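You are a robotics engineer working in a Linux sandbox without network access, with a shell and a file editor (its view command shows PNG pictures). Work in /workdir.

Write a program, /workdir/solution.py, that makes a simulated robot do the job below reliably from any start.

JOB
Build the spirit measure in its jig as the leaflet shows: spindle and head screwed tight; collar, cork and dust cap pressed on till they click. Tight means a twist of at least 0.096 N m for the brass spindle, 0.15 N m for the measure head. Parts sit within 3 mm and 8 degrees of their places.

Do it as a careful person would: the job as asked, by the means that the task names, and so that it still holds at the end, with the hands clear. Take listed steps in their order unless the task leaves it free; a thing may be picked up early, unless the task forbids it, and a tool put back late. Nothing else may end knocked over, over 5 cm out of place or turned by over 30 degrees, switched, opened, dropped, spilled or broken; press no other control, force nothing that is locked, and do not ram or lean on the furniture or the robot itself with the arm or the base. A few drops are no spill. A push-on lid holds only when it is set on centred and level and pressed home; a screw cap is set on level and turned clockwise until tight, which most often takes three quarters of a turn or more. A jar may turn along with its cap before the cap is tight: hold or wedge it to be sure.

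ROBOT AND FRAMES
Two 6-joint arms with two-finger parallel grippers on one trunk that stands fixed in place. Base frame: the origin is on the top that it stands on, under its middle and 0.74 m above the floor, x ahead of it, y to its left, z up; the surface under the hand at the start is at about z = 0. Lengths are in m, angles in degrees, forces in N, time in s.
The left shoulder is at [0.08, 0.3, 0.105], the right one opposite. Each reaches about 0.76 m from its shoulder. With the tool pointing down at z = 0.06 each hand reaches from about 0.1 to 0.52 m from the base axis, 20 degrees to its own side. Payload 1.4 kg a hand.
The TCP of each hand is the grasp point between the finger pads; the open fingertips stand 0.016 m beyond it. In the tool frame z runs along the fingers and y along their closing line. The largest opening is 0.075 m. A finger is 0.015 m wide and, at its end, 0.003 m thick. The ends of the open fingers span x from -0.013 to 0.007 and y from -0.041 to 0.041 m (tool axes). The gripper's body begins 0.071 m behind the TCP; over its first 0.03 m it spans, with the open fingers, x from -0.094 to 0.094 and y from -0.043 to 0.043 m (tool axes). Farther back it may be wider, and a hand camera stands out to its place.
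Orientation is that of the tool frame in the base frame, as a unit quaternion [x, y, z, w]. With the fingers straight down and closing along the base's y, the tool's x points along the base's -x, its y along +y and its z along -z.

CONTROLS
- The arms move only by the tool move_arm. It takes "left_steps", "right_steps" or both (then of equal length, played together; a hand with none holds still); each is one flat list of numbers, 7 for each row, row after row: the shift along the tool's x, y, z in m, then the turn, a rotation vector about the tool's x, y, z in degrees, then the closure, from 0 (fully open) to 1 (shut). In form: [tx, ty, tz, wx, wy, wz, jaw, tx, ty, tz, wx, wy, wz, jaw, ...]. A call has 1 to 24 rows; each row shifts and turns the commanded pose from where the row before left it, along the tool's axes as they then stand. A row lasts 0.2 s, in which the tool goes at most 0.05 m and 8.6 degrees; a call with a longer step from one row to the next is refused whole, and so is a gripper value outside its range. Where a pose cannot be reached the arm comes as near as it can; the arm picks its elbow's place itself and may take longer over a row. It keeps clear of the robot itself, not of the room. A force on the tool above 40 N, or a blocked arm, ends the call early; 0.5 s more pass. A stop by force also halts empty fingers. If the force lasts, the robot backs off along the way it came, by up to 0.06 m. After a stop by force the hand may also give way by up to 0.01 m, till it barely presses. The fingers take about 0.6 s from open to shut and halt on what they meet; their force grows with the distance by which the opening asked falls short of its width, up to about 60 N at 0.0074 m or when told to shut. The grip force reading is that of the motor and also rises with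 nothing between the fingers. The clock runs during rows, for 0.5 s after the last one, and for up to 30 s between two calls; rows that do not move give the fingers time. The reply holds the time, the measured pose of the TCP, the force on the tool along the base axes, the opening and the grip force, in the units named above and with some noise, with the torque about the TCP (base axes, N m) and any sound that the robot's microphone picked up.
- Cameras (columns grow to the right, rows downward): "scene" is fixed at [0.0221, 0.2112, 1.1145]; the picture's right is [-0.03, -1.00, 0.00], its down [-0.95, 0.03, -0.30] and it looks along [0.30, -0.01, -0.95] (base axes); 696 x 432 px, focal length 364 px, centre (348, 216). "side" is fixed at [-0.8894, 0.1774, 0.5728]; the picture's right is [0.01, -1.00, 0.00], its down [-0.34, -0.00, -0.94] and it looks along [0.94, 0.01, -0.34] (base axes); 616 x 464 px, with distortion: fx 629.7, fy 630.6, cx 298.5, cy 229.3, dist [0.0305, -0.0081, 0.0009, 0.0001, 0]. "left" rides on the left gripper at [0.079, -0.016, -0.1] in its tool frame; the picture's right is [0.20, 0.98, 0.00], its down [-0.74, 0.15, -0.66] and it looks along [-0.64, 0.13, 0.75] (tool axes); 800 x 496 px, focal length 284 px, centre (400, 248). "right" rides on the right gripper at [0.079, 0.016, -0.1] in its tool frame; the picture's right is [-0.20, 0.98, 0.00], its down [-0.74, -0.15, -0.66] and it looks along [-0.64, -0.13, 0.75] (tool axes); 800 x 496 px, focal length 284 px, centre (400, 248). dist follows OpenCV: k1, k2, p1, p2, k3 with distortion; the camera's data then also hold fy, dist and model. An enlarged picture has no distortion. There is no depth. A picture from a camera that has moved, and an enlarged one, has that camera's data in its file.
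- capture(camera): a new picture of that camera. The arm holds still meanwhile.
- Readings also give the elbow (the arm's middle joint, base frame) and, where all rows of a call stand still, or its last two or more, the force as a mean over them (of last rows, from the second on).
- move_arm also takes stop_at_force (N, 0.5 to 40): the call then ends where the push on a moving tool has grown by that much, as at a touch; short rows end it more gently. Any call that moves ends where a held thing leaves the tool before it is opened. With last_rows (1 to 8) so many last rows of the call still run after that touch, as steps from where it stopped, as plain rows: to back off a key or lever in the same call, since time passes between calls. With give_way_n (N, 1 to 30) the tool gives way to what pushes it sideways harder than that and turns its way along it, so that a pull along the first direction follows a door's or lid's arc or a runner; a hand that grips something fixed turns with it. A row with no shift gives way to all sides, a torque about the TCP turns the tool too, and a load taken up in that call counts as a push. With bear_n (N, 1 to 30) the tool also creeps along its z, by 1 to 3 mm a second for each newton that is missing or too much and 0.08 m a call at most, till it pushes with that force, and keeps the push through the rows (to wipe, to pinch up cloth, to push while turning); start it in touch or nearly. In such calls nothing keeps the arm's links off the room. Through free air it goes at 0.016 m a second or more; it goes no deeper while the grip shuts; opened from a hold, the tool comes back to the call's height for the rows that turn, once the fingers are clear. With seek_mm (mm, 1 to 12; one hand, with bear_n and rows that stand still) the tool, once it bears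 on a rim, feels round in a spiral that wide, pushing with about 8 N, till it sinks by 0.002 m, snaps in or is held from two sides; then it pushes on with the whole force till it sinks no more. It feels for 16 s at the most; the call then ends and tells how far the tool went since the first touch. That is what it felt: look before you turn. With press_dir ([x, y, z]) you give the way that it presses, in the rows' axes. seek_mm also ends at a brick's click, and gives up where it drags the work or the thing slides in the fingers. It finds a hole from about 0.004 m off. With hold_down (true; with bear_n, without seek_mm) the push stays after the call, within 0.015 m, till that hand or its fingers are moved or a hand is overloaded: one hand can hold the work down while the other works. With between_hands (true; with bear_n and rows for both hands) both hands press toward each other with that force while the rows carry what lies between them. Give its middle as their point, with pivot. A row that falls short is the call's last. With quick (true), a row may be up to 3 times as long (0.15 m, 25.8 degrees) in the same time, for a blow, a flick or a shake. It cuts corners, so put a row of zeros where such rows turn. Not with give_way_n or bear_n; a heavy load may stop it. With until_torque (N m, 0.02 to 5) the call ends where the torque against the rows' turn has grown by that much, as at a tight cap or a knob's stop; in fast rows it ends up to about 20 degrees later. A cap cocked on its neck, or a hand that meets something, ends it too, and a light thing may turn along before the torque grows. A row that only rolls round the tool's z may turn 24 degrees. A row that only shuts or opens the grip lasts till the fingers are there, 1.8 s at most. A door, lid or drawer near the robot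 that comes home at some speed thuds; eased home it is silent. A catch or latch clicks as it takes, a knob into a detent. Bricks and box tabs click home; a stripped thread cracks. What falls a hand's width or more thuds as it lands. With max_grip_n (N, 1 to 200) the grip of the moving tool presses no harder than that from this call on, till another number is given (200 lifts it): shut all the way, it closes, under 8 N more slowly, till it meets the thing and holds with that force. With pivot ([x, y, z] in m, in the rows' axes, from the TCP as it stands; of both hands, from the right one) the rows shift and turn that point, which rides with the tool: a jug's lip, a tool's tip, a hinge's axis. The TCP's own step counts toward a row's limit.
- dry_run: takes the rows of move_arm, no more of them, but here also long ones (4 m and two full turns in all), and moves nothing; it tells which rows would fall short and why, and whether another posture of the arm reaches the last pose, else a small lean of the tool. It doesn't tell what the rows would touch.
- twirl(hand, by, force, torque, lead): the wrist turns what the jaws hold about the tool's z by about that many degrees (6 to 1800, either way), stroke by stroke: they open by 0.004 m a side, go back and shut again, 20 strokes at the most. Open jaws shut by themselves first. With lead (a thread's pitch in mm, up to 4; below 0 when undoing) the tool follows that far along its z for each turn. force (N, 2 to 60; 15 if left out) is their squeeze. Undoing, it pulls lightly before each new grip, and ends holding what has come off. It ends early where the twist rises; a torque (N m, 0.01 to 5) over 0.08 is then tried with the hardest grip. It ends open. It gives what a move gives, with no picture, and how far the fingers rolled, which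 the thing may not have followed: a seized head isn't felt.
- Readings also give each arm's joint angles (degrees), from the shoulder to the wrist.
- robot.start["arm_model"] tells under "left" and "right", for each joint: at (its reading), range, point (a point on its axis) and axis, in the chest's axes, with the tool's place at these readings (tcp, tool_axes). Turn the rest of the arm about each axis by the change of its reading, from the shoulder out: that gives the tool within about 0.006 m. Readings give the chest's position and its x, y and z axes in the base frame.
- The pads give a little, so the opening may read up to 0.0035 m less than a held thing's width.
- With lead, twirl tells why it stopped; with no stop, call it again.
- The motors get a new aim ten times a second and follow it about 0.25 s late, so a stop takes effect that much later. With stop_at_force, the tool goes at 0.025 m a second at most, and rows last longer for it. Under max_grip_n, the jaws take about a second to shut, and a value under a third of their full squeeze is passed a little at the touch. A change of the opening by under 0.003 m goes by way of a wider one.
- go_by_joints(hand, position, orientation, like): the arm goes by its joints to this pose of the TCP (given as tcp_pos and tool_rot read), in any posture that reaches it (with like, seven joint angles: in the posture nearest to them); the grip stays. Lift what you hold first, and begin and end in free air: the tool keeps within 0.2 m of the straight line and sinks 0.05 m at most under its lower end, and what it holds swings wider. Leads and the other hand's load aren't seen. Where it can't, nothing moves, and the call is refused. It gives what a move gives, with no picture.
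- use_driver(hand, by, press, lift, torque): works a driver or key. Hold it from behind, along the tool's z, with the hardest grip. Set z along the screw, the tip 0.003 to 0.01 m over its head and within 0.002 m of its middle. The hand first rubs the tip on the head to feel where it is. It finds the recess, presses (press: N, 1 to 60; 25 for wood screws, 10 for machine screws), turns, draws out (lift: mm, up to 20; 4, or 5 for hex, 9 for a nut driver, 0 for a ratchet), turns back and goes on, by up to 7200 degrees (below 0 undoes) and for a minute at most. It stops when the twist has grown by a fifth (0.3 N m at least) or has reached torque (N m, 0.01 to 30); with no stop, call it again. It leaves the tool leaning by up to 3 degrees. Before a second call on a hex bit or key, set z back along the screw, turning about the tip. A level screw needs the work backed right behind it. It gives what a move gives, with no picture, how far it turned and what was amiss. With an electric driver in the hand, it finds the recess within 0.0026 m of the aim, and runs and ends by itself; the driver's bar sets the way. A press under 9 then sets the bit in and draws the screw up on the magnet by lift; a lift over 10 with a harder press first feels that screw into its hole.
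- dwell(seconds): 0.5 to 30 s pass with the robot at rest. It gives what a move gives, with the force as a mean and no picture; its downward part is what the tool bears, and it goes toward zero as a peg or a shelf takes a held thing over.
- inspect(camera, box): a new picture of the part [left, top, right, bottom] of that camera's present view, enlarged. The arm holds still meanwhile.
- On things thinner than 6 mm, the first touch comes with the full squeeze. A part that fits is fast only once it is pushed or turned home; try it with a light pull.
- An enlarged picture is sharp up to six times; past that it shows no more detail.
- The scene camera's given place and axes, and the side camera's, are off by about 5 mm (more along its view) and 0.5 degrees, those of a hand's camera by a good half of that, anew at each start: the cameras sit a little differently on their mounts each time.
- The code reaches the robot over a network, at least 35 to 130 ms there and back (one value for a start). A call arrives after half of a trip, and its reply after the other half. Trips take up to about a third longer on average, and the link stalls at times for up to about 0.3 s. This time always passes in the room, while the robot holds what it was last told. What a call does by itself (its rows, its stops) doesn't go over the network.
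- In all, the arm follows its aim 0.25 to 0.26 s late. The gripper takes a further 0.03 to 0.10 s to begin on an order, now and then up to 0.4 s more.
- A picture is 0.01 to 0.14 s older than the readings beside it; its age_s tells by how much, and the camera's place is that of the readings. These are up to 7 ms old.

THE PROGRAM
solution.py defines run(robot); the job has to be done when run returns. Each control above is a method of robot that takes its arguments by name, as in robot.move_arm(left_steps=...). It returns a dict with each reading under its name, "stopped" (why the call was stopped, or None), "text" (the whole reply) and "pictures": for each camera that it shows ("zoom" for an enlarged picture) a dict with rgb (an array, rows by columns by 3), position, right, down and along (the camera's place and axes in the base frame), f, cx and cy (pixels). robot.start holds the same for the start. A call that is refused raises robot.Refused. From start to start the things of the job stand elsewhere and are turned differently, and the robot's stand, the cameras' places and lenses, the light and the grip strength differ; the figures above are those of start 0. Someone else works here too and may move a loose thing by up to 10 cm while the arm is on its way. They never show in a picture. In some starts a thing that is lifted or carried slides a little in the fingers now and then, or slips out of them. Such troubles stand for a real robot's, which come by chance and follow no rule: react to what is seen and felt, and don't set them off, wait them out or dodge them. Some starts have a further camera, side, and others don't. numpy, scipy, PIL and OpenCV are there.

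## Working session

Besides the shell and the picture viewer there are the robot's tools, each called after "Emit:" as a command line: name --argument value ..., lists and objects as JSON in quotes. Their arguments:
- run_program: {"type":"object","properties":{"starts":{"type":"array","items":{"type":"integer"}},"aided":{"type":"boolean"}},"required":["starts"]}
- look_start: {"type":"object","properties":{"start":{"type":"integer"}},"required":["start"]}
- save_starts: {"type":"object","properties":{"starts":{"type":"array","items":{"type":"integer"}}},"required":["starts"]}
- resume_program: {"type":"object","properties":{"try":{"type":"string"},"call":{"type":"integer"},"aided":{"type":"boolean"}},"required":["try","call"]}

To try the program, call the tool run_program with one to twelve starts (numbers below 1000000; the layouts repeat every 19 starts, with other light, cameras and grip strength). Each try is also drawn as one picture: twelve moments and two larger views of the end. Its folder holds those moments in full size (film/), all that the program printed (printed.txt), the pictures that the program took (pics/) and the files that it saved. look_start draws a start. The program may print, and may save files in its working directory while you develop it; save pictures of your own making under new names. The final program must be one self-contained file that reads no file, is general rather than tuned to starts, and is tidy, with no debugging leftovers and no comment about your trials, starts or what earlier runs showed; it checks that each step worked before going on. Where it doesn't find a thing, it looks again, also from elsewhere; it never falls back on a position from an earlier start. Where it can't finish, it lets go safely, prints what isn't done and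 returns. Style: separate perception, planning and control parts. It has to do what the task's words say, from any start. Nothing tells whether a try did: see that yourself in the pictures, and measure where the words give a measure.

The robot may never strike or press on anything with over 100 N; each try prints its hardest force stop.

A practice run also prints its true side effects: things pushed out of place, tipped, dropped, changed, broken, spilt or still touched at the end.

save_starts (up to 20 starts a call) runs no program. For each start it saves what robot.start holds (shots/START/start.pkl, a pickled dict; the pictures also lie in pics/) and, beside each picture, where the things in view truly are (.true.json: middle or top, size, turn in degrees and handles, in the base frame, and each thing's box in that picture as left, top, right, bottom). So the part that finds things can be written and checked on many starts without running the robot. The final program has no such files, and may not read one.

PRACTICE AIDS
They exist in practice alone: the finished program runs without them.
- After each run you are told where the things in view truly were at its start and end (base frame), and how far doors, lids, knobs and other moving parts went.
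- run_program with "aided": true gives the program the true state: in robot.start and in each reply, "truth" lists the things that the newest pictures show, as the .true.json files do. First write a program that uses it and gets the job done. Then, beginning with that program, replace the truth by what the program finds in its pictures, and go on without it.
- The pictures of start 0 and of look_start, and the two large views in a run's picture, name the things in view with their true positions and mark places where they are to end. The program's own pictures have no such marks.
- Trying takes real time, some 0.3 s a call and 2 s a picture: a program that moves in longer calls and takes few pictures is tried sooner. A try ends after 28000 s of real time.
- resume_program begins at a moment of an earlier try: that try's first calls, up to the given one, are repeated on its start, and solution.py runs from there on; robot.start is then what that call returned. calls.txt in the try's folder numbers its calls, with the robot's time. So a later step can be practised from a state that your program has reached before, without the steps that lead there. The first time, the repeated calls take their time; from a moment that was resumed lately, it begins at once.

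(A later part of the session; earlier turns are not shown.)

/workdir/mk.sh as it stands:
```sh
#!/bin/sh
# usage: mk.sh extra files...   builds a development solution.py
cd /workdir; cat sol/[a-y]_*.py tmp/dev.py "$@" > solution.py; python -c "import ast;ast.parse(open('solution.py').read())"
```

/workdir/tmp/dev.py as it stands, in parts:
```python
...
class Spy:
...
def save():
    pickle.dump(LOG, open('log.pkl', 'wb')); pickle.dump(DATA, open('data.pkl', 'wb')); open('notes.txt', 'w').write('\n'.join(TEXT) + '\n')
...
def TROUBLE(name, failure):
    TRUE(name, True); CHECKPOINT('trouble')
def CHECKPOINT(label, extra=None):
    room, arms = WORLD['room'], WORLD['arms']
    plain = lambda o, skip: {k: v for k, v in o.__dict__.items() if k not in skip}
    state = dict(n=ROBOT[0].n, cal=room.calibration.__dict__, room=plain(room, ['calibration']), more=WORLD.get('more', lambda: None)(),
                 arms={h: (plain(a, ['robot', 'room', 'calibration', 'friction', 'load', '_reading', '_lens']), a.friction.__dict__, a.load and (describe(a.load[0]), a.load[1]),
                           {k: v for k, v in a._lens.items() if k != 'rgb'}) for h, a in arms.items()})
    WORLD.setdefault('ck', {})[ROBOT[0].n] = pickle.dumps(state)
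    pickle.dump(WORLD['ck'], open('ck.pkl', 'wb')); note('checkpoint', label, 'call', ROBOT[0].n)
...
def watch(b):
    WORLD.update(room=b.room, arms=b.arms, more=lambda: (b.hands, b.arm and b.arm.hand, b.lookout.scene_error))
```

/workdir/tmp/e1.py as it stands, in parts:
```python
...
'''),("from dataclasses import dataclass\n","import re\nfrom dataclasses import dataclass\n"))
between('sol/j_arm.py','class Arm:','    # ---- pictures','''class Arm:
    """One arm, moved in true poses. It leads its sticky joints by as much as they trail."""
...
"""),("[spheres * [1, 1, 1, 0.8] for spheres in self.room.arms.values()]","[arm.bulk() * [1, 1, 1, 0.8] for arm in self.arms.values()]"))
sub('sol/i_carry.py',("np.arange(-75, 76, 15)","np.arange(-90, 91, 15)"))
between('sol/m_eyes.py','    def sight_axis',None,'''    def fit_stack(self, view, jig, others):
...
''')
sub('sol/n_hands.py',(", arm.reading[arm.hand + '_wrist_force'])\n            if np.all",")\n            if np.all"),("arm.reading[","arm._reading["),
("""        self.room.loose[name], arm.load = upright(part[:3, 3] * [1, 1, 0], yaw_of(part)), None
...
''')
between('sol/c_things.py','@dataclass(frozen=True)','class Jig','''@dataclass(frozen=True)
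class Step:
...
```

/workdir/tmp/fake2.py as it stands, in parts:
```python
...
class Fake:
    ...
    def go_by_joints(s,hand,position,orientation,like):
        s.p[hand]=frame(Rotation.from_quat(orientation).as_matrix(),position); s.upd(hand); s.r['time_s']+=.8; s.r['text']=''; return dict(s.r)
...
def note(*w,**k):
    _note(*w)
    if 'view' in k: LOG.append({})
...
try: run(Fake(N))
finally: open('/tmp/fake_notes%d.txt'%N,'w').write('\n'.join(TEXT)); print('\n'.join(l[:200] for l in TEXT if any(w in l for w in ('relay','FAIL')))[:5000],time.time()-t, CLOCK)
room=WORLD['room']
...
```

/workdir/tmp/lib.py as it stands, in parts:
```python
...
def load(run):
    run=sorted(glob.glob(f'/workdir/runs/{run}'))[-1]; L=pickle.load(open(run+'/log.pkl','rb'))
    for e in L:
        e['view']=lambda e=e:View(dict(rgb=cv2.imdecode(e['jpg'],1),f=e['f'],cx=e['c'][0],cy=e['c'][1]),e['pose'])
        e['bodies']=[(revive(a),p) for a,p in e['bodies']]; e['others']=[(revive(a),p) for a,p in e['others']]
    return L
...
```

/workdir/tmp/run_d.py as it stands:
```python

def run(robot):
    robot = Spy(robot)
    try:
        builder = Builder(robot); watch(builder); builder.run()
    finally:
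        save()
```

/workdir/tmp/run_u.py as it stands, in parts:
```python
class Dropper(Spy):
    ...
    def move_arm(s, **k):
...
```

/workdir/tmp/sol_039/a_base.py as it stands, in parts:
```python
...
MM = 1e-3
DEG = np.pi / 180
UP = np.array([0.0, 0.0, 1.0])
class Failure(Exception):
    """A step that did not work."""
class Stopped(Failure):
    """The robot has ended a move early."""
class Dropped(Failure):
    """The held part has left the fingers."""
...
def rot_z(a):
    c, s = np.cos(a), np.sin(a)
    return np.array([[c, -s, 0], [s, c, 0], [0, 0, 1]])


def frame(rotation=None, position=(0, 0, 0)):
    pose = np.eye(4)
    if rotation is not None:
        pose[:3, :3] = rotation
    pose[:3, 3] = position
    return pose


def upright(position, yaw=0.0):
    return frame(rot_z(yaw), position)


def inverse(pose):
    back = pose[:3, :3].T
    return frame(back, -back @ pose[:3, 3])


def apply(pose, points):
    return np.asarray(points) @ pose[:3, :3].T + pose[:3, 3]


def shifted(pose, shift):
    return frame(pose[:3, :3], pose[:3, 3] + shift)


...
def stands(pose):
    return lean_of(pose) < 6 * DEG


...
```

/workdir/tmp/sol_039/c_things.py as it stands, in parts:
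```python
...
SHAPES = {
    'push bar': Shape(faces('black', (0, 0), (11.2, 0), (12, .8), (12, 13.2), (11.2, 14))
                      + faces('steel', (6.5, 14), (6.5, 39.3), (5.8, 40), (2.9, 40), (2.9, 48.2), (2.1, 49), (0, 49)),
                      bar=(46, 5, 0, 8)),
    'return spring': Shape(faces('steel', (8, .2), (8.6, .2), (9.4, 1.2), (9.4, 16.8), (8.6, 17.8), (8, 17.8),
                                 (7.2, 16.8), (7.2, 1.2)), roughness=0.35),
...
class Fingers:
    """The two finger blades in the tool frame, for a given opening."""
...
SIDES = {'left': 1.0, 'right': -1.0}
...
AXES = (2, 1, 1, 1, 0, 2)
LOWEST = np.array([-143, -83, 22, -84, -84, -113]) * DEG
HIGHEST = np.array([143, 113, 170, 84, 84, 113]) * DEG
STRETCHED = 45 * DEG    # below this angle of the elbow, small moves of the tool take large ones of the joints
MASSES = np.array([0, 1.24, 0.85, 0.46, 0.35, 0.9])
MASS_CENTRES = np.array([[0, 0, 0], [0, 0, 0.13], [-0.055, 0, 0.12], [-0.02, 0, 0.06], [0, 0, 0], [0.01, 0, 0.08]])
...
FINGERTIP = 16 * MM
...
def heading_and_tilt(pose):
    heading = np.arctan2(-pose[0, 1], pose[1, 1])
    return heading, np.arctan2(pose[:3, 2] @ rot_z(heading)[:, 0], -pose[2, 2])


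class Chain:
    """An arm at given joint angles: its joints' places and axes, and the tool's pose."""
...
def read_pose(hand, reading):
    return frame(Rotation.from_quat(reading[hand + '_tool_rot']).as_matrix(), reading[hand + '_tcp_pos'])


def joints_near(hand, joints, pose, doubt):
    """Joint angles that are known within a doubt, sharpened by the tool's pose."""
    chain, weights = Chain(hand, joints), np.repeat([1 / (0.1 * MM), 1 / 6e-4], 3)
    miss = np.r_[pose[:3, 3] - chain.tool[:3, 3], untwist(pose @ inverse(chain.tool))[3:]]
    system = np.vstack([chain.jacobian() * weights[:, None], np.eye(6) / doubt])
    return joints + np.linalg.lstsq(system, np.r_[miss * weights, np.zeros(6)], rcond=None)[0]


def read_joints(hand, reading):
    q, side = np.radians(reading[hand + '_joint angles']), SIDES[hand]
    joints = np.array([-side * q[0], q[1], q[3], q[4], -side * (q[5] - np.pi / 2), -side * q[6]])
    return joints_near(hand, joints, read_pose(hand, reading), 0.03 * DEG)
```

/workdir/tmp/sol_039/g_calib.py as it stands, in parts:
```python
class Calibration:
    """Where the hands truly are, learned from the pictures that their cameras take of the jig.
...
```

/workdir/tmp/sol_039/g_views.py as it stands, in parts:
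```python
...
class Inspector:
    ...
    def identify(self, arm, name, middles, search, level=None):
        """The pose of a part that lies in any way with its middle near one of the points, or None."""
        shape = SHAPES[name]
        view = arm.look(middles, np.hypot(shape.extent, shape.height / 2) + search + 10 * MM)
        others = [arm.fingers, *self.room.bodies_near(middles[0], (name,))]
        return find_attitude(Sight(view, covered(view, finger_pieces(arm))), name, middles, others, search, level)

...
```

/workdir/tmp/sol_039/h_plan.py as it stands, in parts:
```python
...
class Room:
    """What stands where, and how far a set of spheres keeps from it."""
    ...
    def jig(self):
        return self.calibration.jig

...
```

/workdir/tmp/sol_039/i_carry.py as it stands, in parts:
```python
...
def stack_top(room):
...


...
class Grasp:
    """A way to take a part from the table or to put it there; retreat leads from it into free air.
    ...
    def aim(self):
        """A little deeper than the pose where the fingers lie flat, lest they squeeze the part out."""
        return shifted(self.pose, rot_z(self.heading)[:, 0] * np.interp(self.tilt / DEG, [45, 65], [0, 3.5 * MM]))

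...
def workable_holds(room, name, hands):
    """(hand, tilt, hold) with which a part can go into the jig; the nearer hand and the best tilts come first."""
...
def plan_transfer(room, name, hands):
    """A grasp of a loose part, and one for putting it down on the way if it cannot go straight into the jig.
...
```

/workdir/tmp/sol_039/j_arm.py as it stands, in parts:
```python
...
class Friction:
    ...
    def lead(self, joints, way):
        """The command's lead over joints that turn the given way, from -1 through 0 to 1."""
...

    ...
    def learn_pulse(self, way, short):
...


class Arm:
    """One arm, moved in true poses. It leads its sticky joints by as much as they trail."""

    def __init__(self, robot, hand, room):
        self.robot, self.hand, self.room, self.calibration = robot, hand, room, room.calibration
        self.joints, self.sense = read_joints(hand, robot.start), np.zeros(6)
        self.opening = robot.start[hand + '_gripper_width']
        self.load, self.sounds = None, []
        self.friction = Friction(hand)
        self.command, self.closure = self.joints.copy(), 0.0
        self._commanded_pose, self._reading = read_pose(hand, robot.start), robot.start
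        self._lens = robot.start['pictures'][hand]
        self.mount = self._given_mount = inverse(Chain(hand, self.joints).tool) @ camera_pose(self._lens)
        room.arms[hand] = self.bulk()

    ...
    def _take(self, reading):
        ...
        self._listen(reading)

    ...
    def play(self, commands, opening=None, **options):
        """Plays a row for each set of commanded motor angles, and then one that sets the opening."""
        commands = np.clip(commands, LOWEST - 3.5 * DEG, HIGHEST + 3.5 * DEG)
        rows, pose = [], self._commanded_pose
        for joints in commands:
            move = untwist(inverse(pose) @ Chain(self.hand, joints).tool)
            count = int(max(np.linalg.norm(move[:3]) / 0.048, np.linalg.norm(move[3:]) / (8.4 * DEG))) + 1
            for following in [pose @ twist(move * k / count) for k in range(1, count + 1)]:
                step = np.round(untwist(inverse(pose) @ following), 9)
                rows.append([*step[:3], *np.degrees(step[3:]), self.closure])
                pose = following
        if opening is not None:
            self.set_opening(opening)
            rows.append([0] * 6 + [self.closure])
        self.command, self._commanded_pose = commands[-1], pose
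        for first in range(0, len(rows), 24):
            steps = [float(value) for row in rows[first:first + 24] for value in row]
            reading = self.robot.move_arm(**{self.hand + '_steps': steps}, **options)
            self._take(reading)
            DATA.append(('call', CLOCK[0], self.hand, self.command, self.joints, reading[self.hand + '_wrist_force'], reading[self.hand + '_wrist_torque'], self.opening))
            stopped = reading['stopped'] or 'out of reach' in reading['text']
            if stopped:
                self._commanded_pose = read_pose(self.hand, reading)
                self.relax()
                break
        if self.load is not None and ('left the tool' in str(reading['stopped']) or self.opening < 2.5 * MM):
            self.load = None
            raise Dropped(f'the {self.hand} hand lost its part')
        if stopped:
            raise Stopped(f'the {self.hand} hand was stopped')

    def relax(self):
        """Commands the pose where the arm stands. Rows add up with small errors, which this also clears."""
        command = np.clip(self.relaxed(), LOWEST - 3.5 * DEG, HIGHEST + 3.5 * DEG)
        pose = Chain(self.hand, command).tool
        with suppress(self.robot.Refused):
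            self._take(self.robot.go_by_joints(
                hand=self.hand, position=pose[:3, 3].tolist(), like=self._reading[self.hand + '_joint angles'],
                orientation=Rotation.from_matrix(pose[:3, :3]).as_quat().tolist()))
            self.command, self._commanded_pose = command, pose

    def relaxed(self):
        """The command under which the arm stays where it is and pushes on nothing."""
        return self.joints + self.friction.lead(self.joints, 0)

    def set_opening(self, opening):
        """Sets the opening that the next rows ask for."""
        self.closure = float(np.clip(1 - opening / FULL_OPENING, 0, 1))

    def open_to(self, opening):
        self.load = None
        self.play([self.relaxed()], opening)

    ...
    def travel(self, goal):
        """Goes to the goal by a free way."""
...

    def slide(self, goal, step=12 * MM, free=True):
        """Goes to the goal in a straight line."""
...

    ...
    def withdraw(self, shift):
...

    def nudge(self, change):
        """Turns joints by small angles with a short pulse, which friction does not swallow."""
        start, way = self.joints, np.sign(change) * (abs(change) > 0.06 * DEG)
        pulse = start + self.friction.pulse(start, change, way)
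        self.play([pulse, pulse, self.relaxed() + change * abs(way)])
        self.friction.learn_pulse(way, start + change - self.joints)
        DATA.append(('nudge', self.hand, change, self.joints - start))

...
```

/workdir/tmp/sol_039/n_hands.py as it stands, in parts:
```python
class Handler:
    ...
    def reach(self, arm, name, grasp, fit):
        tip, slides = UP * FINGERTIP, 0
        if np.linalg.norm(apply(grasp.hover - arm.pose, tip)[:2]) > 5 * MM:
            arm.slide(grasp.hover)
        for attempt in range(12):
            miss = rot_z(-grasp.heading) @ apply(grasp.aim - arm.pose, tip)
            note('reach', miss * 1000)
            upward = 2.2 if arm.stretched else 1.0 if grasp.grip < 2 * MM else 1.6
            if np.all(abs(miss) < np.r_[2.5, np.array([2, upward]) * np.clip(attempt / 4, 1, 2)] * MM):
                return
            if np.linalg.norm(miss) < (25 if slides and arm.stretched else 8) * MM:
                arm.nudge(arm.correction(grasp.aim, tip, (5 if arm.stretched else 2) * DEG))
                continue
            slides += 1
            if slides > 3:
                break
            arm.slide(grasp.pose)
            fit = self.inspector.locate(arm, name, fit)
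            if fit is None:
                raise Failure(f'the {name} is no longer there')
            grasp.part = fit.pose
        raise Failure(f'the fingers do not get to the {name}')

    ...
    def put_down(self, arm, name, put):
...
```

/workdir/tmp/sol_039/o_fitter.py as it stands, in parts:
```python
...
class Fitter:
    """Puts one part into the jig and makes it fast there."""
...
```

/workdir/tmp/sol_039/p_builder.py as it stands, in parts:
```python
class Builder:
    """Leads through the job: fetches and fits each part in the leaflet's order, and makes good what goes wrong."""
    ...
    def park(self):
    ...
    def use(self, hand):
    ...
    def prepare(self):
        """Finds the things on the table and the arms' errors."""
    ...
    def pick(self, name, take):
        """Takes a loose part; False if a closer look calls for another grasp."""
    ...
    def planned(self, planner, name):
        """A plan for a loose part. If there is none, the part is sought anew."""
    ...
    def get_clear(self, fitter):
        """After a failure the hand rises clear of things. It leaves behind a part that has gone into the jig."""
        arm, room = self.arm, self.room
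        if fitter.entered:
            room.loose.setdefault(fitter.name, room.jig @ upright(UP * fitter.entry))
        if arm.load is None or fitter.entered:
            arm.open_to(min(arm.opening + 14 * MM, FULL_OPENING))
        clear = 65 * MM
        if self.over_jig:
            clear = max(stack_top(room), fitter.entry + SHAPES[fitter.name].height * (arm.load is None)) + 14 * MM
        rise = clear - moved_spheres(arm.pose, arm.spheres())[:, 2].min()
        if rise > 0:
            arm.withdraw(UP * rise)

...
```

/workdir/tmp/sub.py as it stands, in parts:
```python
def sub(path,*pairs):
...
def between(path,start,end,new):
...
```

```bash
cd /workdir && cat > tmp/edit.py <<'E'
exec(open('/workdir/tmp/sub.py').read())
sub('sol/c_things.py', "LOWEST = np.array([-143, -83, 22, -84, -84, -113]) * DEG", "LOWEST = np.array([-143, -83, 25, -84, -84, -113]) * DEG")
sub('sol/c_things.py', "MASSES = np.array", "LOCKING = 24 * DEG      # below this one, a row may send the elbow through straight to its other side\nMASSES = np.array")
sub('sol/c_things.py', '''    return joints_near(hand, joints, read_pose(hand, reading), 0.03 * DEG)
''', '''    return joints_near(hand, joints, read_pose(hand, reading), 0.03 * DEG)


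def as_read(hand, joints):
    """The seven joint angles that the robot reads for these six."""
    q, side = np.degrees(joints).tolist(), SIDES[hand]
    return [-side * q[0], q[1], 0.0, q[2], q[3], 90 - side * q[4], -side * q[5]]
''')
between('sol/j_arm.py', "            stopped = reading['stopped'] or", "    def relaxed(self):", '''            stopped = reading['stopped'] or 'out of reach' in reading['text']
            if stopped:
                self._commanded_pose = read_pose(self.hand, reading)
                self.stops += 1
                break
        if stopped or self.joints[2] < LOCKING:
            self.relax()
        if self.load is not None and ('left the tool' in str(reading['stopped']) or self.opening < 2.5 * MM):
            self.load = None
            raise Dropped(f'the {self.hand} hand lost its part')
        if stopped:
            raise Stopped(f'the {self.hand} hand was stopped')

    def go_to(self, command):
        """Commands the motor angles outright. Rows add up with small errors, which this clears."""
        command = np.clip(command, LOWEST - 3.5 * DEG, HIGHEST + 3.5 * DEG)
        pose = Chain(self.hand, command).tool
        with suppress(self.robot.Refused):
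            self._take(self.robot.go_by_joints(
                hand=self.hand, position=pose[:3, 3].tolist(), like=as_read(self.hand, command),
                orientation=Rotation.from_matrix(pose[:3, :3]).as_quat().tolist()))
            self.command, self._commanded_pose = command, pose

    def relax(self):
        """Commands the pose where the arm stands. An elbow that is nearly straight is bent first."""
        if self.joints[2] < LOCKING:
            note('unlock', self.joints / DEG)
            change = (LOCKING + 8 * DEG - self.joints[2]) * np.array([0, -.52, 1, -.5, 0, 0])
            self.go_to(self.joints + change + self.friction.lead(self.joints, np.sign(change)))
        self.go_to(self.relaxed())

''')
sub('sol/j_arm.py', '''        commands = np.clip(commands, LOWEST - 3.5 * DEG, HIGHEST + 3.5 * DEG)
        rows, pose''', '''        if self.stops >= self.MOST_STOPS:
            raise RuntimeError(f'the {self.hand} arm is stopped again and again')
        commands = np.clip(commands, LOWEST - 3.5 * DEG, HIGHEST + 3.5 * DEG)
        rows, pose''')
sub('sol/j_arm.py', '''by as much as they trail."""

    def __init__''', '''by as much as they trail."""
    MOST_STOPS = 16

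    def __init__''')
sub('sol/j_arm.py', "self.load, self.sounds = None, []", "self.load, self.sounds, self.stops = None, [], 0")
sub('sol/j_arm.py', '''        self.friction.learn_pulse(way, start + change - self.joints)
''', '''        if not self.stretched:
            self.friction.learn_pulse(way, start + change - self.joints)
''')
sub('sol/i_carry.py', "return shifted(self.pose, rot_z(self.heading)[:, 0] * np.interp(self.tilt / DEG, [45, 65], [0, 3.5 * MM]))",
    "return self.pose @ frame(None, UP * np.interp(self.tilt / DEG, [45, 65], [0, 3.5 * MM]))")
sub('sol/p_builder.py', '''        clear = 65 * MM
        if self.over_jig:
            clear = max(stack_top(room), fitter.entry + SHAPES[fitter.name].height * (arm.load is None)) + 14 * MM
''', '''        clear, way = 65 * MM, UP
        if self.over_jig:
            clear = max(stack_top(room), fitter.entry + SHAPES[fitter.name].height * (arm.load is None)) + 14 * MM
        elif arm.stretched:
            way = UP - 0.7 * rot_z(heading_and_tilt(arm.pose)[0])[:, 0]
''')
sub('sol/p_builder.py', "arm.withdraw(UP * rise)", "arm.withdraw(way * rise)")
sub('sol/n_hands.py', "for attempt in range(12):", "for attempt in range(16):")
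E
python tmp/edit.py && ./mk.sh tmp/run_d.py && time python tmp/fake2.py 15 | tail -20; grep -h "grasp\|=====" runs/029_start205/notes.txt runs/025_start110/notes.txt | grep -A6 "===== copper\|===== dust"; grep -c "out of reach\|stopped" runs/03[69]*/notes.txt
```

```text
roam 0.02 5 0.2 s ['copper collar', np.float64(0.038)]
copper collar: no hand can bring the copper collar to the jig; trying again
roam 0.02 5 0.4 s ['copper collar', np.float64(0.038)]
roam 0.02 5 1.1 s ['copper collar', np.float64(0.038)]
copper collar: no hand can bring the copper collar to the jig; trying again
roam 0.02 5 0.4 s ['copper collar', np.float64(0.038)]
roam 0.02 5 1.2 s ['copper collar', np.float64(0.038)]
copper collar: no hand can bring the copper collar to the jig; trying again
roam 0.02 5 0.4 s ['copper collar', np.float64(0.038)]
copper collar: no hand can bring the copper collar to the jig; trying again
roam 0.02 5 0.4 s ['copper collar', np.float64(0.038)]
copper collar: no hand can bring the copper collar to the jig; trying again
Stopping: the copper collar could not be fitted.
Not fitted: copper collar, tapered cork, dust cap.
  947 FAILURE copper collar no hand can bring the copper collar to the jig
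 1018 FAILURE copper collar no hand can bring the copper collar to the jig
 1088 FAILURE copper collar no hand can bring the copper collar to the jig
 1157 FAILURE copper collar no hand can bring the copper collar to the jig
 1223 FAILURE copper collar no hand can bring the copper collar to the jig 56.12846899032593 [1227.6000000000947]
done 15 8
  997 ===== copper collar
 1004 grasp right 52.00 24.04 grip 6.93
 1053 grasp left 36.00 -42.84 grip 3.50
 1094 ===== tapered cork
 1094 grasp left 36.00 -35.66 grip 5.00
 1134 ===== dust cap
 1134 grasp left 46.00 -18.12 grip 4.00
 1178 grasp left 36.00 -31.39 grip 4.00
  119 ===== push bar
  119 grasp left 28.00 -60.13 
  157 ===== return spring
  157 grasp left 20.00 -67.40 
--
 1143 ===== copper collar
 1143 grasp right 52.00 24.29 relay
 1190 grasp left 36.00 -51.58 
 1243 ===== tapered cork
 1243 grasp left 36.00 -35.81 
 1283 ===== dust cap
 1283 grasp left 46.00 -18.15 relay
 1322 grasp left 36.00 -26.46 
runs/039_start228/notes.txt:0
runs/039_start229/notes.txt:1
runs/039_start230/notes.txt:0
runs/039_start231/notes.txt:0
runs/039_start232/notes.txt:0
runs/039_start233/notes.txt:0
runs/039_start234/notes.txt:0
runs/039_start235/notes.txt:0
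runs/039_start236/notes.txt:0
runs/039_start338/notes.txt:197
real	0m56.835s
user	0m56.094s
sys	0m0.264s
```

```bash
cd /workdir && grep -n "=====\|grasp\|FAIL" /tmp/fake_notes15.txt | sed -n '/measure head/,$p' | head -20; mkdir -p /tmp/old && cat tmp/sol_036/[a-y]_*.py tmp/dev.py tmp/run_d.py > /tmp/old/solution.py && cd /tmp/old && sed -i 's#/tmp/fake_notes#/tmp/old_notes#' /dev/null; sed 's#fake_notes#old_notes#' /workdir/tmp/fake2.py > /tmp/old/f.py && time python f.py 15 | tail -4;  grep -n "=====\|grasp\|FAIL" /tmp/old_notes15.txt | sed -n '/measure head/,$p' | head -20; cat /workdir/tmp/lib.py | head -60
```

```text
337:  604 ===== measure head
339:  609 grasp right 70.00 11.08 grip 58.37
360:  673 grasp left 10.00 -35.97 grip 13.06
375:  702 grasp left 24.00 -48.11 grip 3.50
471:  871 ===== copper collar
473:  877 grasp right 52.00 24.34 grip 6.66
494:  947 FAILURE copper collar no hand can bring the copper collar to the jig
497:  961 grasp right 52.00 24.34 grip 6.66
517: 1018 FAILURE copper collar no hand can bring the copper collar to the jig
520: 1031 grasp right 52.00 24.34 grip 6.66
540: 1088 FAILURE copper collar no hand can bring the copper collar to the jig
543: 1102 grasp right 52.00 24.34 grip 6.66
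563: 1157 FAILURE copper collar no hand can bring the copper collar to the jig
566: 1170 grasp right 52.00 24.34 grip 6.66
585: 1223 FAILURE copper collar no hand can bring the copper collar to the jig
 1065 FAILURE copper collar no hand can bring the copper collar to the jig
 1122 FAILURE copper collar no hand can bring the copper collar to the jig
 1181 FAILURE copper collar no hand can bring the copper collar to the jig 52.422236919403076 [1185.4000000000879]
done 15 8
337:  597 ===== measure head
339:  602 grasp right 70.00 11.08 grip 58.37
362:  667 grasp left 10.00 -36.04 grip 14.19
377:  696 grasp left 24.00 -48.11 grip 3.50
473:  864 ===== copper collar
475:  870 grasp right 52.00 24.34 grip 6.66
496:  931 FAILURE copper collar no hand can bring the copper collar to the jig
499:  945 grasp right 52.00 24.34 grip 6.66
519:  999 FAILURE copper collar no hand can bring the copper collar to the jig
522: 1012 grasp right 52.00 24.34 grip 6.66
542: 1065 FAILURE copper collar no hand can bring the copper collar to the jig
545: 1078 grasp right 52.00 24.34 grip 6.66
564: 1122 FAILURE copper collar no hand can bring the copper collar to the jig
567: 1130 grasp right 52.00 24.34 grip 6.66
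586: 1181 FAILURE copper collar no hand can bring the copper collar to the jig
import glob,pickle,json,sys,time
for _f in sorted(glob.glob('/workdir/sol/[a-y]_*.py')): exec(compile(open(_f).read(),_f,'exec'))
np.set_printoptions(precision=2,suppress=True,linewidth=200)
def sheet(ims,cols,path='/workdir/tmp/a.png'):
    H=max(i.shape[0] for i in ims); W=max(i.shape[1] for i in ims); g=np.zeros((-(-len(ims)//cols)*H,cols*W,3),np.uint8)
    for k,i in enumerate(ims): g[k//cols*H:k//cols*H+i.shape[0],k%cols*W:k%cols*W+i.shape[1]]=i
    cv2.imwrite(path,g[...,::-1])
def draw(view,bodies,others=(),text='',flip=False,k=1):
    im=view.rgb.clip(0,255).astype(np.uint8).copy()
    if k!=1: im=cv2.resize(im,None,fx=k,fy=k,interpolation=cv2.INTER_CUBIC if k>1 else cv2.INTER_AREA)
    for j,(s,p) in enumerate(bodies):
        o=Outline(view,s,p,[b for b in list(bodies)+list(others) if b[0] is not s])
        for q in view.pixels(apply(p,o.points))*k-.5: cv2.circle(im,tuple(int(v*16) for v in q),12,[(0,255,255),(255,0,255),(255,255,0)][j%3],-1,cv2.LINE_AA,4)
    if flip: im=im[::-1,::-1].copy()
    cv2.putText(im,text,(3,14),0,.5,(255,255,0)); return im
def revive(d):
    if isinstance(d,str): return SHAPES[d]
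    if d[0]=='Group': return Group([(revive(a),p) for a,p in d[1]])
    return globals()[d[0]](*d[1:])
def load(run):
    run=sorted(glob.glob(f'/workdir/runs/{run}'))[-1]; L=pickle.load(open(run+'/log.pkl','rb'))
    for e in L:
        e['view']=lambda e=e:View(dict(rgb=cv2.imdecode(e['jpg'],1),f=e['f'],cx=e['c'][0],cy=e['c'][1]),e['pose'])
        e['bodies']=[(revive(a),p) for a,p in e['bodies']]; e['others']=[(revive(a),p) for a,p in e['others']]
    return L
def room_of(run,n=None):
    ck=pickle.load(open('/workdir/runs/%s/ck.pkl'%run,'rb')); n=n or max(ck); st=pickle.loads(ck[n])
    room=Room(Calibration()); room.calibration.__dict__.update(st['cal']); room.__dict__.update(st['room']); return room,st
def why(room,hand,pose,spheres,ignore=()):
    joints=room.calibration.motor_joints(hand,pose)
    if joints is None:
        j=room.calibration.motor_joints(hand,pose,9)
        return 'far' if j is None else 'J%d'%np.argmax(np.maximum(LOWEST-j,j-HIGHEST))
    chain=Chain(hand,joints); links,tool=link_spheres(chain),moved_spheres(pose,spheres); bulk=tool[tool[:,3]>7*MM]
    f=dict(o=room.distances(np.vstack([tool,links[8:]]),ignore).min(),t=2*(bulk[:,2]-bulk[:,3]).min(),g=guard_distance(hand,chain.tool)-6*MM,s=gap(bulk,np.vstack([links[:5],np.r_[arm_base(hand)*[1,1,.4],.05]])),a=min(gap(np.vstack([bulk,links]),o)-.02 for n,o in room.arms.items() if n!=hand))
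    k=min(f,key=f.get); return '%s%.0f'%(k,f[k]*1000)
def table(room,name,hand,tilts,grip=None,up=0):
    part=room.loose[name]; grip=grip or STEPS[name].grip
    for tilt in tilts:
        out=[why(room,hand,shifted(grasp_pose(part,stance_of(hand,part)[1]+turn*DEG,tilt*DEG,grip*MM),UP*up),hand_spheres(hand,wide_opening(SHAPES[name].width_above(grip*MM))),(name,)) for turn in range(-90,91,15)]
        print(hand,'%3d'%tilt,' '.join('%5s'%o for o in out),len(grasps(room,hand,name,part,tilt*DEG,grip*MM)))sed: couldn't edit /dev/null: not a regular file

real	0m52.970s
user	0m52.508s
sys	0m0.258s
```

```bash
cd /workdir && sed -n 471,497p /tmp/fake_notes15.txt | cut -c1-170; cat > tmp/t_col.py <<'E'
exec(open('/workdir/tmp/lib.py').read())
ck=pickle.load(open('/tmp/ck.pkl','rb')); print(sorted(ck))
for n in sorted(ck)[-6:-3]:
    st=pickle.loads(ck[n]); room=Room(Calibration()); room.calibration.__dict__.update(st['cal']); room.__dict__.update(st['room'])
    print(n, list(room.built), {k:(v[:3,3]*1000).round() for k,v in room.loose.items()}, room.jig[:3,3], st['more'], room.astray)
E
python tmp/t_col.py
```

```text
  871 ===== copper collar
  871 checkpoint copper collar call 586
  877 grasp right 52.00 24.34 grip 6.66
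  888 locate copper collar 0.90 [0. 0. 0.] z 0.00
  888 locate copper collar 0.90 [0. 0. 0.] z 0.00
  888 reach [  0.33  -0.04 -62.31]
  891 locate copper collar 0.90 [0. 0. 0.] z 0.00
  891 reach [ 0.44 -0.04 -3.29]
  893 reach [-0.52 -0.04 -2.59]
  894 reach [-0.72 -0.04 -2.78]
  895 reach [-0.49 -0.04 -2.57]
  896 reach [-0.68 -0.04 -2.74]
  897 reach [-0.53 -0.04 -2.61]
  899 reach [-0.73 -0.04 -2.79]
  900 shut copper collar 38.00 0.20
  903 held copper collar 0.90 [14.42 -0.   19.89] [ 0. -0.  0.] [-45.44   0.  ]
  918 check 0.90 0.00
  922 lower -8.41 0.87 lean 2.15
  923 lower -22.05 -12.23 lean 4.03
  925 lower -35.70 -25.34 lean 5.95
  926 lower -49.33 -38.43 lean 7.89
  928 lower -62.92 -51.48 lean 9.85
  931    true copper collar [0.0, 0.012] yaw 163.00 tilt 0 [0.67, -0.024]
  947 FAILURE copper collar no hand can bring the copper collar to the jig
  947    true copper collar [0.0, 0.012] yaw 163.00 tilt 0 [0.67, -0.024]
  947 checkpoint trouble call 626
  961 grasp right 52.00 24.34 grip 6.66
[81, 117, 160, 189, 346, 368, 390, 412, 587, 626, 667, 708, 745, 783]
587 ['push bar', 'return spring', 'chrome housing', 'brass spindle', 'red seal', 'sight tube', 'green seal', 'measure head'] {'copper collar': array([670., -24.,   0.]), 'tapered cork': array([342.,  95.,   0.]), 'dust cap': array([654., 107.,   0.])} [0.44 0.02 0.  ] (['left', 'right'], 'left', array([-0., -0.,  0.])) set()
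626 ['push bar', 'return spring', 'chrome housing', 'brass spindle', 'red seal', 'sight tube', 'green seal', 'measure head'] {'tapered cork': array([342.,  95.,   0.]), 'dust cap': array([654., 107.,   0.])} [0.44 0.02 0.  ] (['left', 'right'], 'left', array([-0., -0.,  0.])) set()
667 ['push bar', 'return spring', 'chrome housing', 'brass spindle', 'red seal', 'sight tube', 'green seal', 'measure head'] {'tapered cork': array([342.,  95.,   0.]), 'dust cap': array([654., 107.,   0.])} [0.44 0.02 0.  ] (['left', 'right'], 'left', array([-0., -0.,  0.])) set()
```

```bash
cd /workdir && cat > tmp/t_col.py <<'E'
exec(open('/workdir/tmp/lib.py').read())
ck=pickle.load(open('/tmp/ck.pkl','rb'))
st=pickle.loads(ck[587]); room=Room(Calibration()); room.calibration.__dict__.update(st['cal']); room.__dict__.update(st['room'])
name='copper collar'; hands=['left','right']
print([(h,round(t/DEG)) for h,t,_ in workable_holds(room,name,hands)])
take,put=plan_transfer(room,name,hands); print(take.hand,take.tilt/DEG,put.part[:3,3],put.heading/DEG)
for d in [(0,0),(-.01,0),(-.02,0),(0,-.01),(0,-.02),(-.01,-.01),(-.02,-.02),(-.01,-.02)]:
    room.loose[name]=upright(put.part[:3,3]+np.r_[d,0]); t=time.time()
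    try:
        a,b=plan_transfer(room,name,hands); print(d,a.hand,a.tilt/DEG,b and b.part[:3,3],time.time()-t)
    except Failure as f: print(d,f)
E
python tmp/t_col.py
```

```text
[('left', 30), ('left', 36), ('right', 30), ('right', 36)]
right 52.0 [0.26 0.08 0.  ] 106.96417709863773
(0, 0) left 29.999999999999996 None 1.0122697353363037
(-0.01, 0) left 29.999999999999996 None 1.0237300395965576
(-0.02, 0) left 29.999999999999996 None 1.0020267963409424
(0, -0.01) left 29.999999999999996 None 1.0022239685058594
(0, -0.02) left 29.999999999999996 None 0.979961633682251
(-0.01, -0.01) left 29.999999999999996 None 1.0107357501983643
(-0.02, -0.02) left 29.999999999999996 None 0.8559112548828125
(-0.01, -0.02) left 29.999999999999996 None 0.9084579944610596
```

```bash
cd /workdir && cat > tmp/run_g.py <<'E'

def run(robot):
    robot = Spy(robot)
    try:
        play = Arm.play
        def spy_play(self, commands, *a, **k):
            play(self, commands, *a, **k)
            if self.joints[2] < 45 * DEG and self.joints[3] < 40 * DEG:
                note('      play', len(commands), 'q', self.joints[1:4] / DEG, 'corner', apply(self.pose, [Fingers.EDGE, 0, FINGERTIP]) * 1000)
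        Arm.play = spy_play
        builder = Builder(robot); watch(builder); builder.prepare(); CHECKPOINT('ready')
        name = 'measure head'; fitter = Fitter(builder.room, builder.inspector, name)
        aim = Grasp.aim
        for attempt in range(5):
            Grasp.aim = aim if attempt else property(lambda self: shifted(aim.fget(self), UP * 12 * MM))
            try:
                if name in builder.room.astray: builder.identify(name, builder.room.loose[name])
                for _ in range(6):
                    take, put = builder.planned(plan_transfer, name)
                    if builder.pick(name, take): break
                else: raise Failure('cannot be taken')
                if put: builder.handler.put_down(builder.arm, name, put)
                print('relayed'); break
            except Failure as failure:
                note('FAILURE', failure); print(failure); TROUBLE(name, failure); builder.get_clear(fitter)
        arm = builder.use('right'); arm.travel(take.hover); arm.slide(shifted(take.pose, UP * 10 * MM))
        for _ in range(2):
            out = inverse(arm.pose)[:3, :3] @ rot_z(take.heading)[:, 0] * 0.012
            r = robot.move_arm(right_steps=[*map(float, out), 0, 0, 0, arm.closure]); note('out', r['right_joint angles'])
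            r = robot.move_arm(right_steps=[*map(float, -out), 0, 0, 0, arm.closure]); arm._take(r); note('back', r['right_joint angles'])
            arm.relax(); note('relaxed', arm.joints / DEG, apply(arm.pose, [Fingers.EDGE, 0, FINGERTIP]) * 1000)
        builder.get_clear(fitter); builder.park()
    except Exception:
        import traceback; note(traceback.format_exc())
    finally:
        save()
E
./mk.sh tmp/run_g.py
```

```text
(no output)
```

Emit:
run_program --starts '[338,224,319,281]' --aided true

```text
start 338: the program ran to its end; ended at 277 s after 149 calls; force stops 0; side effects: none; picture: runs/041_start338/film.png
truly, at the start (base frame, m): push bar middle [0.443, -0.086, 0.025], turned 146.0 degrees; return spring middle [0.357, -0.087, 0.009], turned -10.0 degrees; chrome housing middle [0.03, 0.145, 0.011], turned 26.0 degrees; red seal middle [0.213, -0.031, 0.015], turned 3.0 degrees; sight tube middle [0.428, 0.115, 0.017], turned 63.0 degrees; green seal middle [0.139, -0.036, 0.015], turned 3.0 degrees; brass spindle middle [0.361, -0.138, 0.027], turned -177.0 degrees; measure head middle [0.78, -0.159, 0.031], turned -75.0 degrees; copper collar middle [0.67, -0.024, 0.006], turned 163.0 degrees; tapered cork middle [0.342, 0.095, 0.014], turned 19.0 degrees; dust cap middle [0.654, 0.107, 0.007], turned -53.0 degrees; leaflet middle [0.542, 0.308, 0.133], turned -12.0 degrees; seal rest middle [0.176, -0.033, 0.006], turned 3.0 degrees
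truly, at the end (base frame, m): push bar middle [0.443, -0.086, 0.025], turned 146.0 degrees; return spring middle [0.357, -0.087, 0.009], turned -10.0 degrees; chrome housing middle [0.03, 0.145, 0.011], turned 26.0 degrees; red seal middle [0.213, -0.031, 0.015], turned 3.0 degrees; sight tube middle [0.428, 0.115, 0.017], turned 63.0 degrees; green seal middle [0.139, -0.036, 0.015], turned 3.0 degrees; brass spindle middle [0.361, -0.138, 0.027], turned -177.0 degrees; measure head middle [0.27, 0.134, 0.031], turned -37.0 degrees; copper collar middle [0.67, -0.024, 0.006], turned 163.0 degrees; tapered cork middle [0.342, 0.095, 0.014], turned 19.0 degrees; dust cap middle [0.654, 0.107, 0.007], turned -53.0 degrees; seal rest middle [0.176, -0.033, 0.006], turned 3.0 degrees; leaflet middle [0.542, 0.308, 0.133], turned -12.0 degrees
the fingers missed the measure head
relayed

start 224: the program ran to its end; ended at 257 s after 145 calls; force stops 0; side effects: none; picture: runs/041_start224/film.png
truly, at the start (base frame, m): push bar middle [0.443, -0.086, 0.025], turned 146.0 degrees; return spring middle [0.357, -0.087, 0.009], turned -10.0 degrees; chrome housing middle [0.03, 0.145, 0.011], turned 26.0 degrees; red seal middle [0.213, -0.031, 0.015], turned 3.0 degrees; sight tube middle [0.428, 0.115, 0.017], turned 63.0 degrees; green seal middle [0.139, -0.036, 0.015], turned 3.0 degrees; brass spindle middle [0.361, -0.138, 0.027], turned -177.0 degrees; measure head middle [0.78, -0.159, 0.031], turned -75.0 degrees; copper collar middle [0.67, -0.024, 0.006], turned 163.0 degrees; tapered cork middle [0.342, 0.095, 0.014], turned 19.0 degrees; dust cap middle [0.654, 0.107, 0.007], turned -53.0 degrees; leaflet middle [0.542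, 0.308, 0.133], turned -12.0 degrees; seal rest middle [0.176, -0.033, 0.006], turned 3.0 degrees
truly, at the end (base frame, m): push bar middle [0.443, -0.086, 0.025], turned 146.0 degrees; return spring middle [0.357, -0.087, 0.009], turned -10.0 degrees; chrome housing middle [0.03, 0.145, 0.011], turned 26.0 degrees; red seal middle [0.213, -0.031, 0.015], turned 3.0 degrees; sight tube middle [0.428, 0.115, 0.017], turned 63.0 degrees; green seal middle [0.139, -0.036, 0.015], turned 3.0 degrees; brass spindle middle [0.361, -0.138, 0.027], turned -177.0 degrees; measure head middle [0.27, 0.132, 0.031], turned -36.0 degrees; copper collar middle [0.67, -0.024, 0.006], turned 163.0 degrees; tapered cork middle [0.342, 0.095, 0.014], turned 19.0 degrees; dust cap middle [0.654, 0.107, 0.007], turned -53.0 degrees; seal rest middle [0.176, -0.033, 0.006], turned 3.0 degrees; leaflet middle [0.542, 0.308, 0.133], turned -12.0 degrees
the fingers missed the measure head
relayed

start 319: the program ran to its end; ended at 252 s after 138 calls; force stops 0; side effects: none; picture: runs/041_start319/film.png
truly, at the start (base frame, m): push bar middle [0.443, -0.086, 0.025], turned 146.0 degrees; return spring middle [0.357, -0.087, 0.009], turned -10.0 degrees; chrome housing middle [0.03, 0.145, 0.011], turned 26.0 degrees; red seal middle [0.213, -0.031, 0.015], turned 3.0 degrees; sight tube middle [0.428, 0.115, 0.017], turned 63.0 degrees; green seal middle [0.139, -0.036, 0.015], turned 3.0 degrees; brass spindle middle [0.361, -0.138, 0.027], turned -177.0 degrees; measure head middle [0.78, -0.159, 0.031], turned -75.0 degrees; copper collar middle [0.67, -0.024, 0.006], turned 163.0 degrees; tapered cork middle [0.342, 0.095, 0.014], turned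 19.0 degrees; dust cap middle [0.654, 0.107, 0.007], turned -53.0 degrees; leaflet middle [0.542, 0.308, 0.133], turned -12.0 degrees; seal rest middle [0.176, -0.033, 0.006], turned 3.0 degrees
truly, at the end (base frame, m): push bar middle [0.443, -0.086, 0.025], turned 146.0 degrees; return spring middle [0.357, -0.087, 0.009], turned -10.0 degrees; chrome housing middle [0.03, 0.145, 0.011], turned 26.0 degrees; red seal middle [0.213, -0.031, 0.015], turned 3.0 degrees; sight tube middle [0.428, 0.115, 0.017], turned 63.0 degrees; green seal middle [0.139, -0.036, 0.015], turned 3.0 degrees; brass spindle middle [0.361, -0.138, 0.027], turned -177.0 degrees; measure head middle [0.27, 0.134, 0.031], turned -37.0 degrees; copper collar middle [0.67, -0.024, 0.006], turned 163.0 degrees; tapered cork middle [0.342, 0.095, 0.014], turned 19.0 degrees; dust cap middle [0.654, 0.107, 0.007], turned -53.0 degrees; seal rest middle [0.176, -0.033, 0.006], turned 3.0 degrees; leaflet middle [0.542, 0.308, 0.133], turned -12.0 degrees
the fingers missed the measure head
relayed

start 281: the program ran to its end; ended at 235 s after 136 calls; force stops 0; side effects: none; picture: runs/041_start281/film.png
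truly, at the start (base frame, m): push bar middle [0.443, -0.086, 0.025], turned 146.0 degrees; return spring middle [0.357, -0.087, 0.009], turned -10.0 degrees; chrome housing middle [0.03, 0.145, 0.011], turned 26.0 degrees; red seal middle [0.213, -0.031, 0.015], turned 3.0 degrees; sight tube middle [0.428, 0.115, 0.017], turned 63.0 degrees; green seal middle [0.139, -0.036, 0.015], turned 3.0 degrees; brass spindle middle [0.361, -0.138, 0.027], turned -177.0 degrees; measure head middle [0.78, -0.159, 0.031], turned -75.0 degrees; copper collar middle [0.67, -0.024, 0.006], turned 163.0 degrees; tapered cork middle [0.342, 0.095, 0.014], turned 19.0 degrees; dust cap middle [0.654, 0.107, 0.007], turned -53.0 degrees; leaflet middle [0.542, 0.308, 0.133], turned -12.0 degrees; seal rest middle [0.176, -0.033, 0.006], turned 3.0 degrees
truly, at the end (base frame, m): push bar middle [0.443, -0.086, 0.025], turned 146.0 degrees; return spring middle [0.357, -0.087, 0.009], turned -10.0 degrees; chrome housing middle [0.03, 0.145, 0.011], turned 26.0 degrees; red seal middle [0.213, -0.031, 0.015], turned 3.0 degrees; sight tube middle [0.428, 0.115, 0.017], turned 63.0 degrees; green seal middle [0.139, -0.036, 0.015], turned 3.0 degrees; brass spindle middle [0.361, -0.138, 0.027], turned -177.0 degrees; measure head middle [0.269, 0.132, 0.031], turned -36.0 degrees; copper collar middle [0.67, -0.024, 0.006], turned 163.0 degrees; tapered cork middle [0.342, 0.095, 0.014], turned 19.0 degrees; dust cap middle [0.654, 0.107, 0.007], turned -53.0 degrees; seal rest middle [0.176, -0.033, 0.006], turned 3.0 degrees; leaflet middle [0.542, 0.308, 0.133], turned -12.0 degrees
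the fingers missed the measure head
relayed
```

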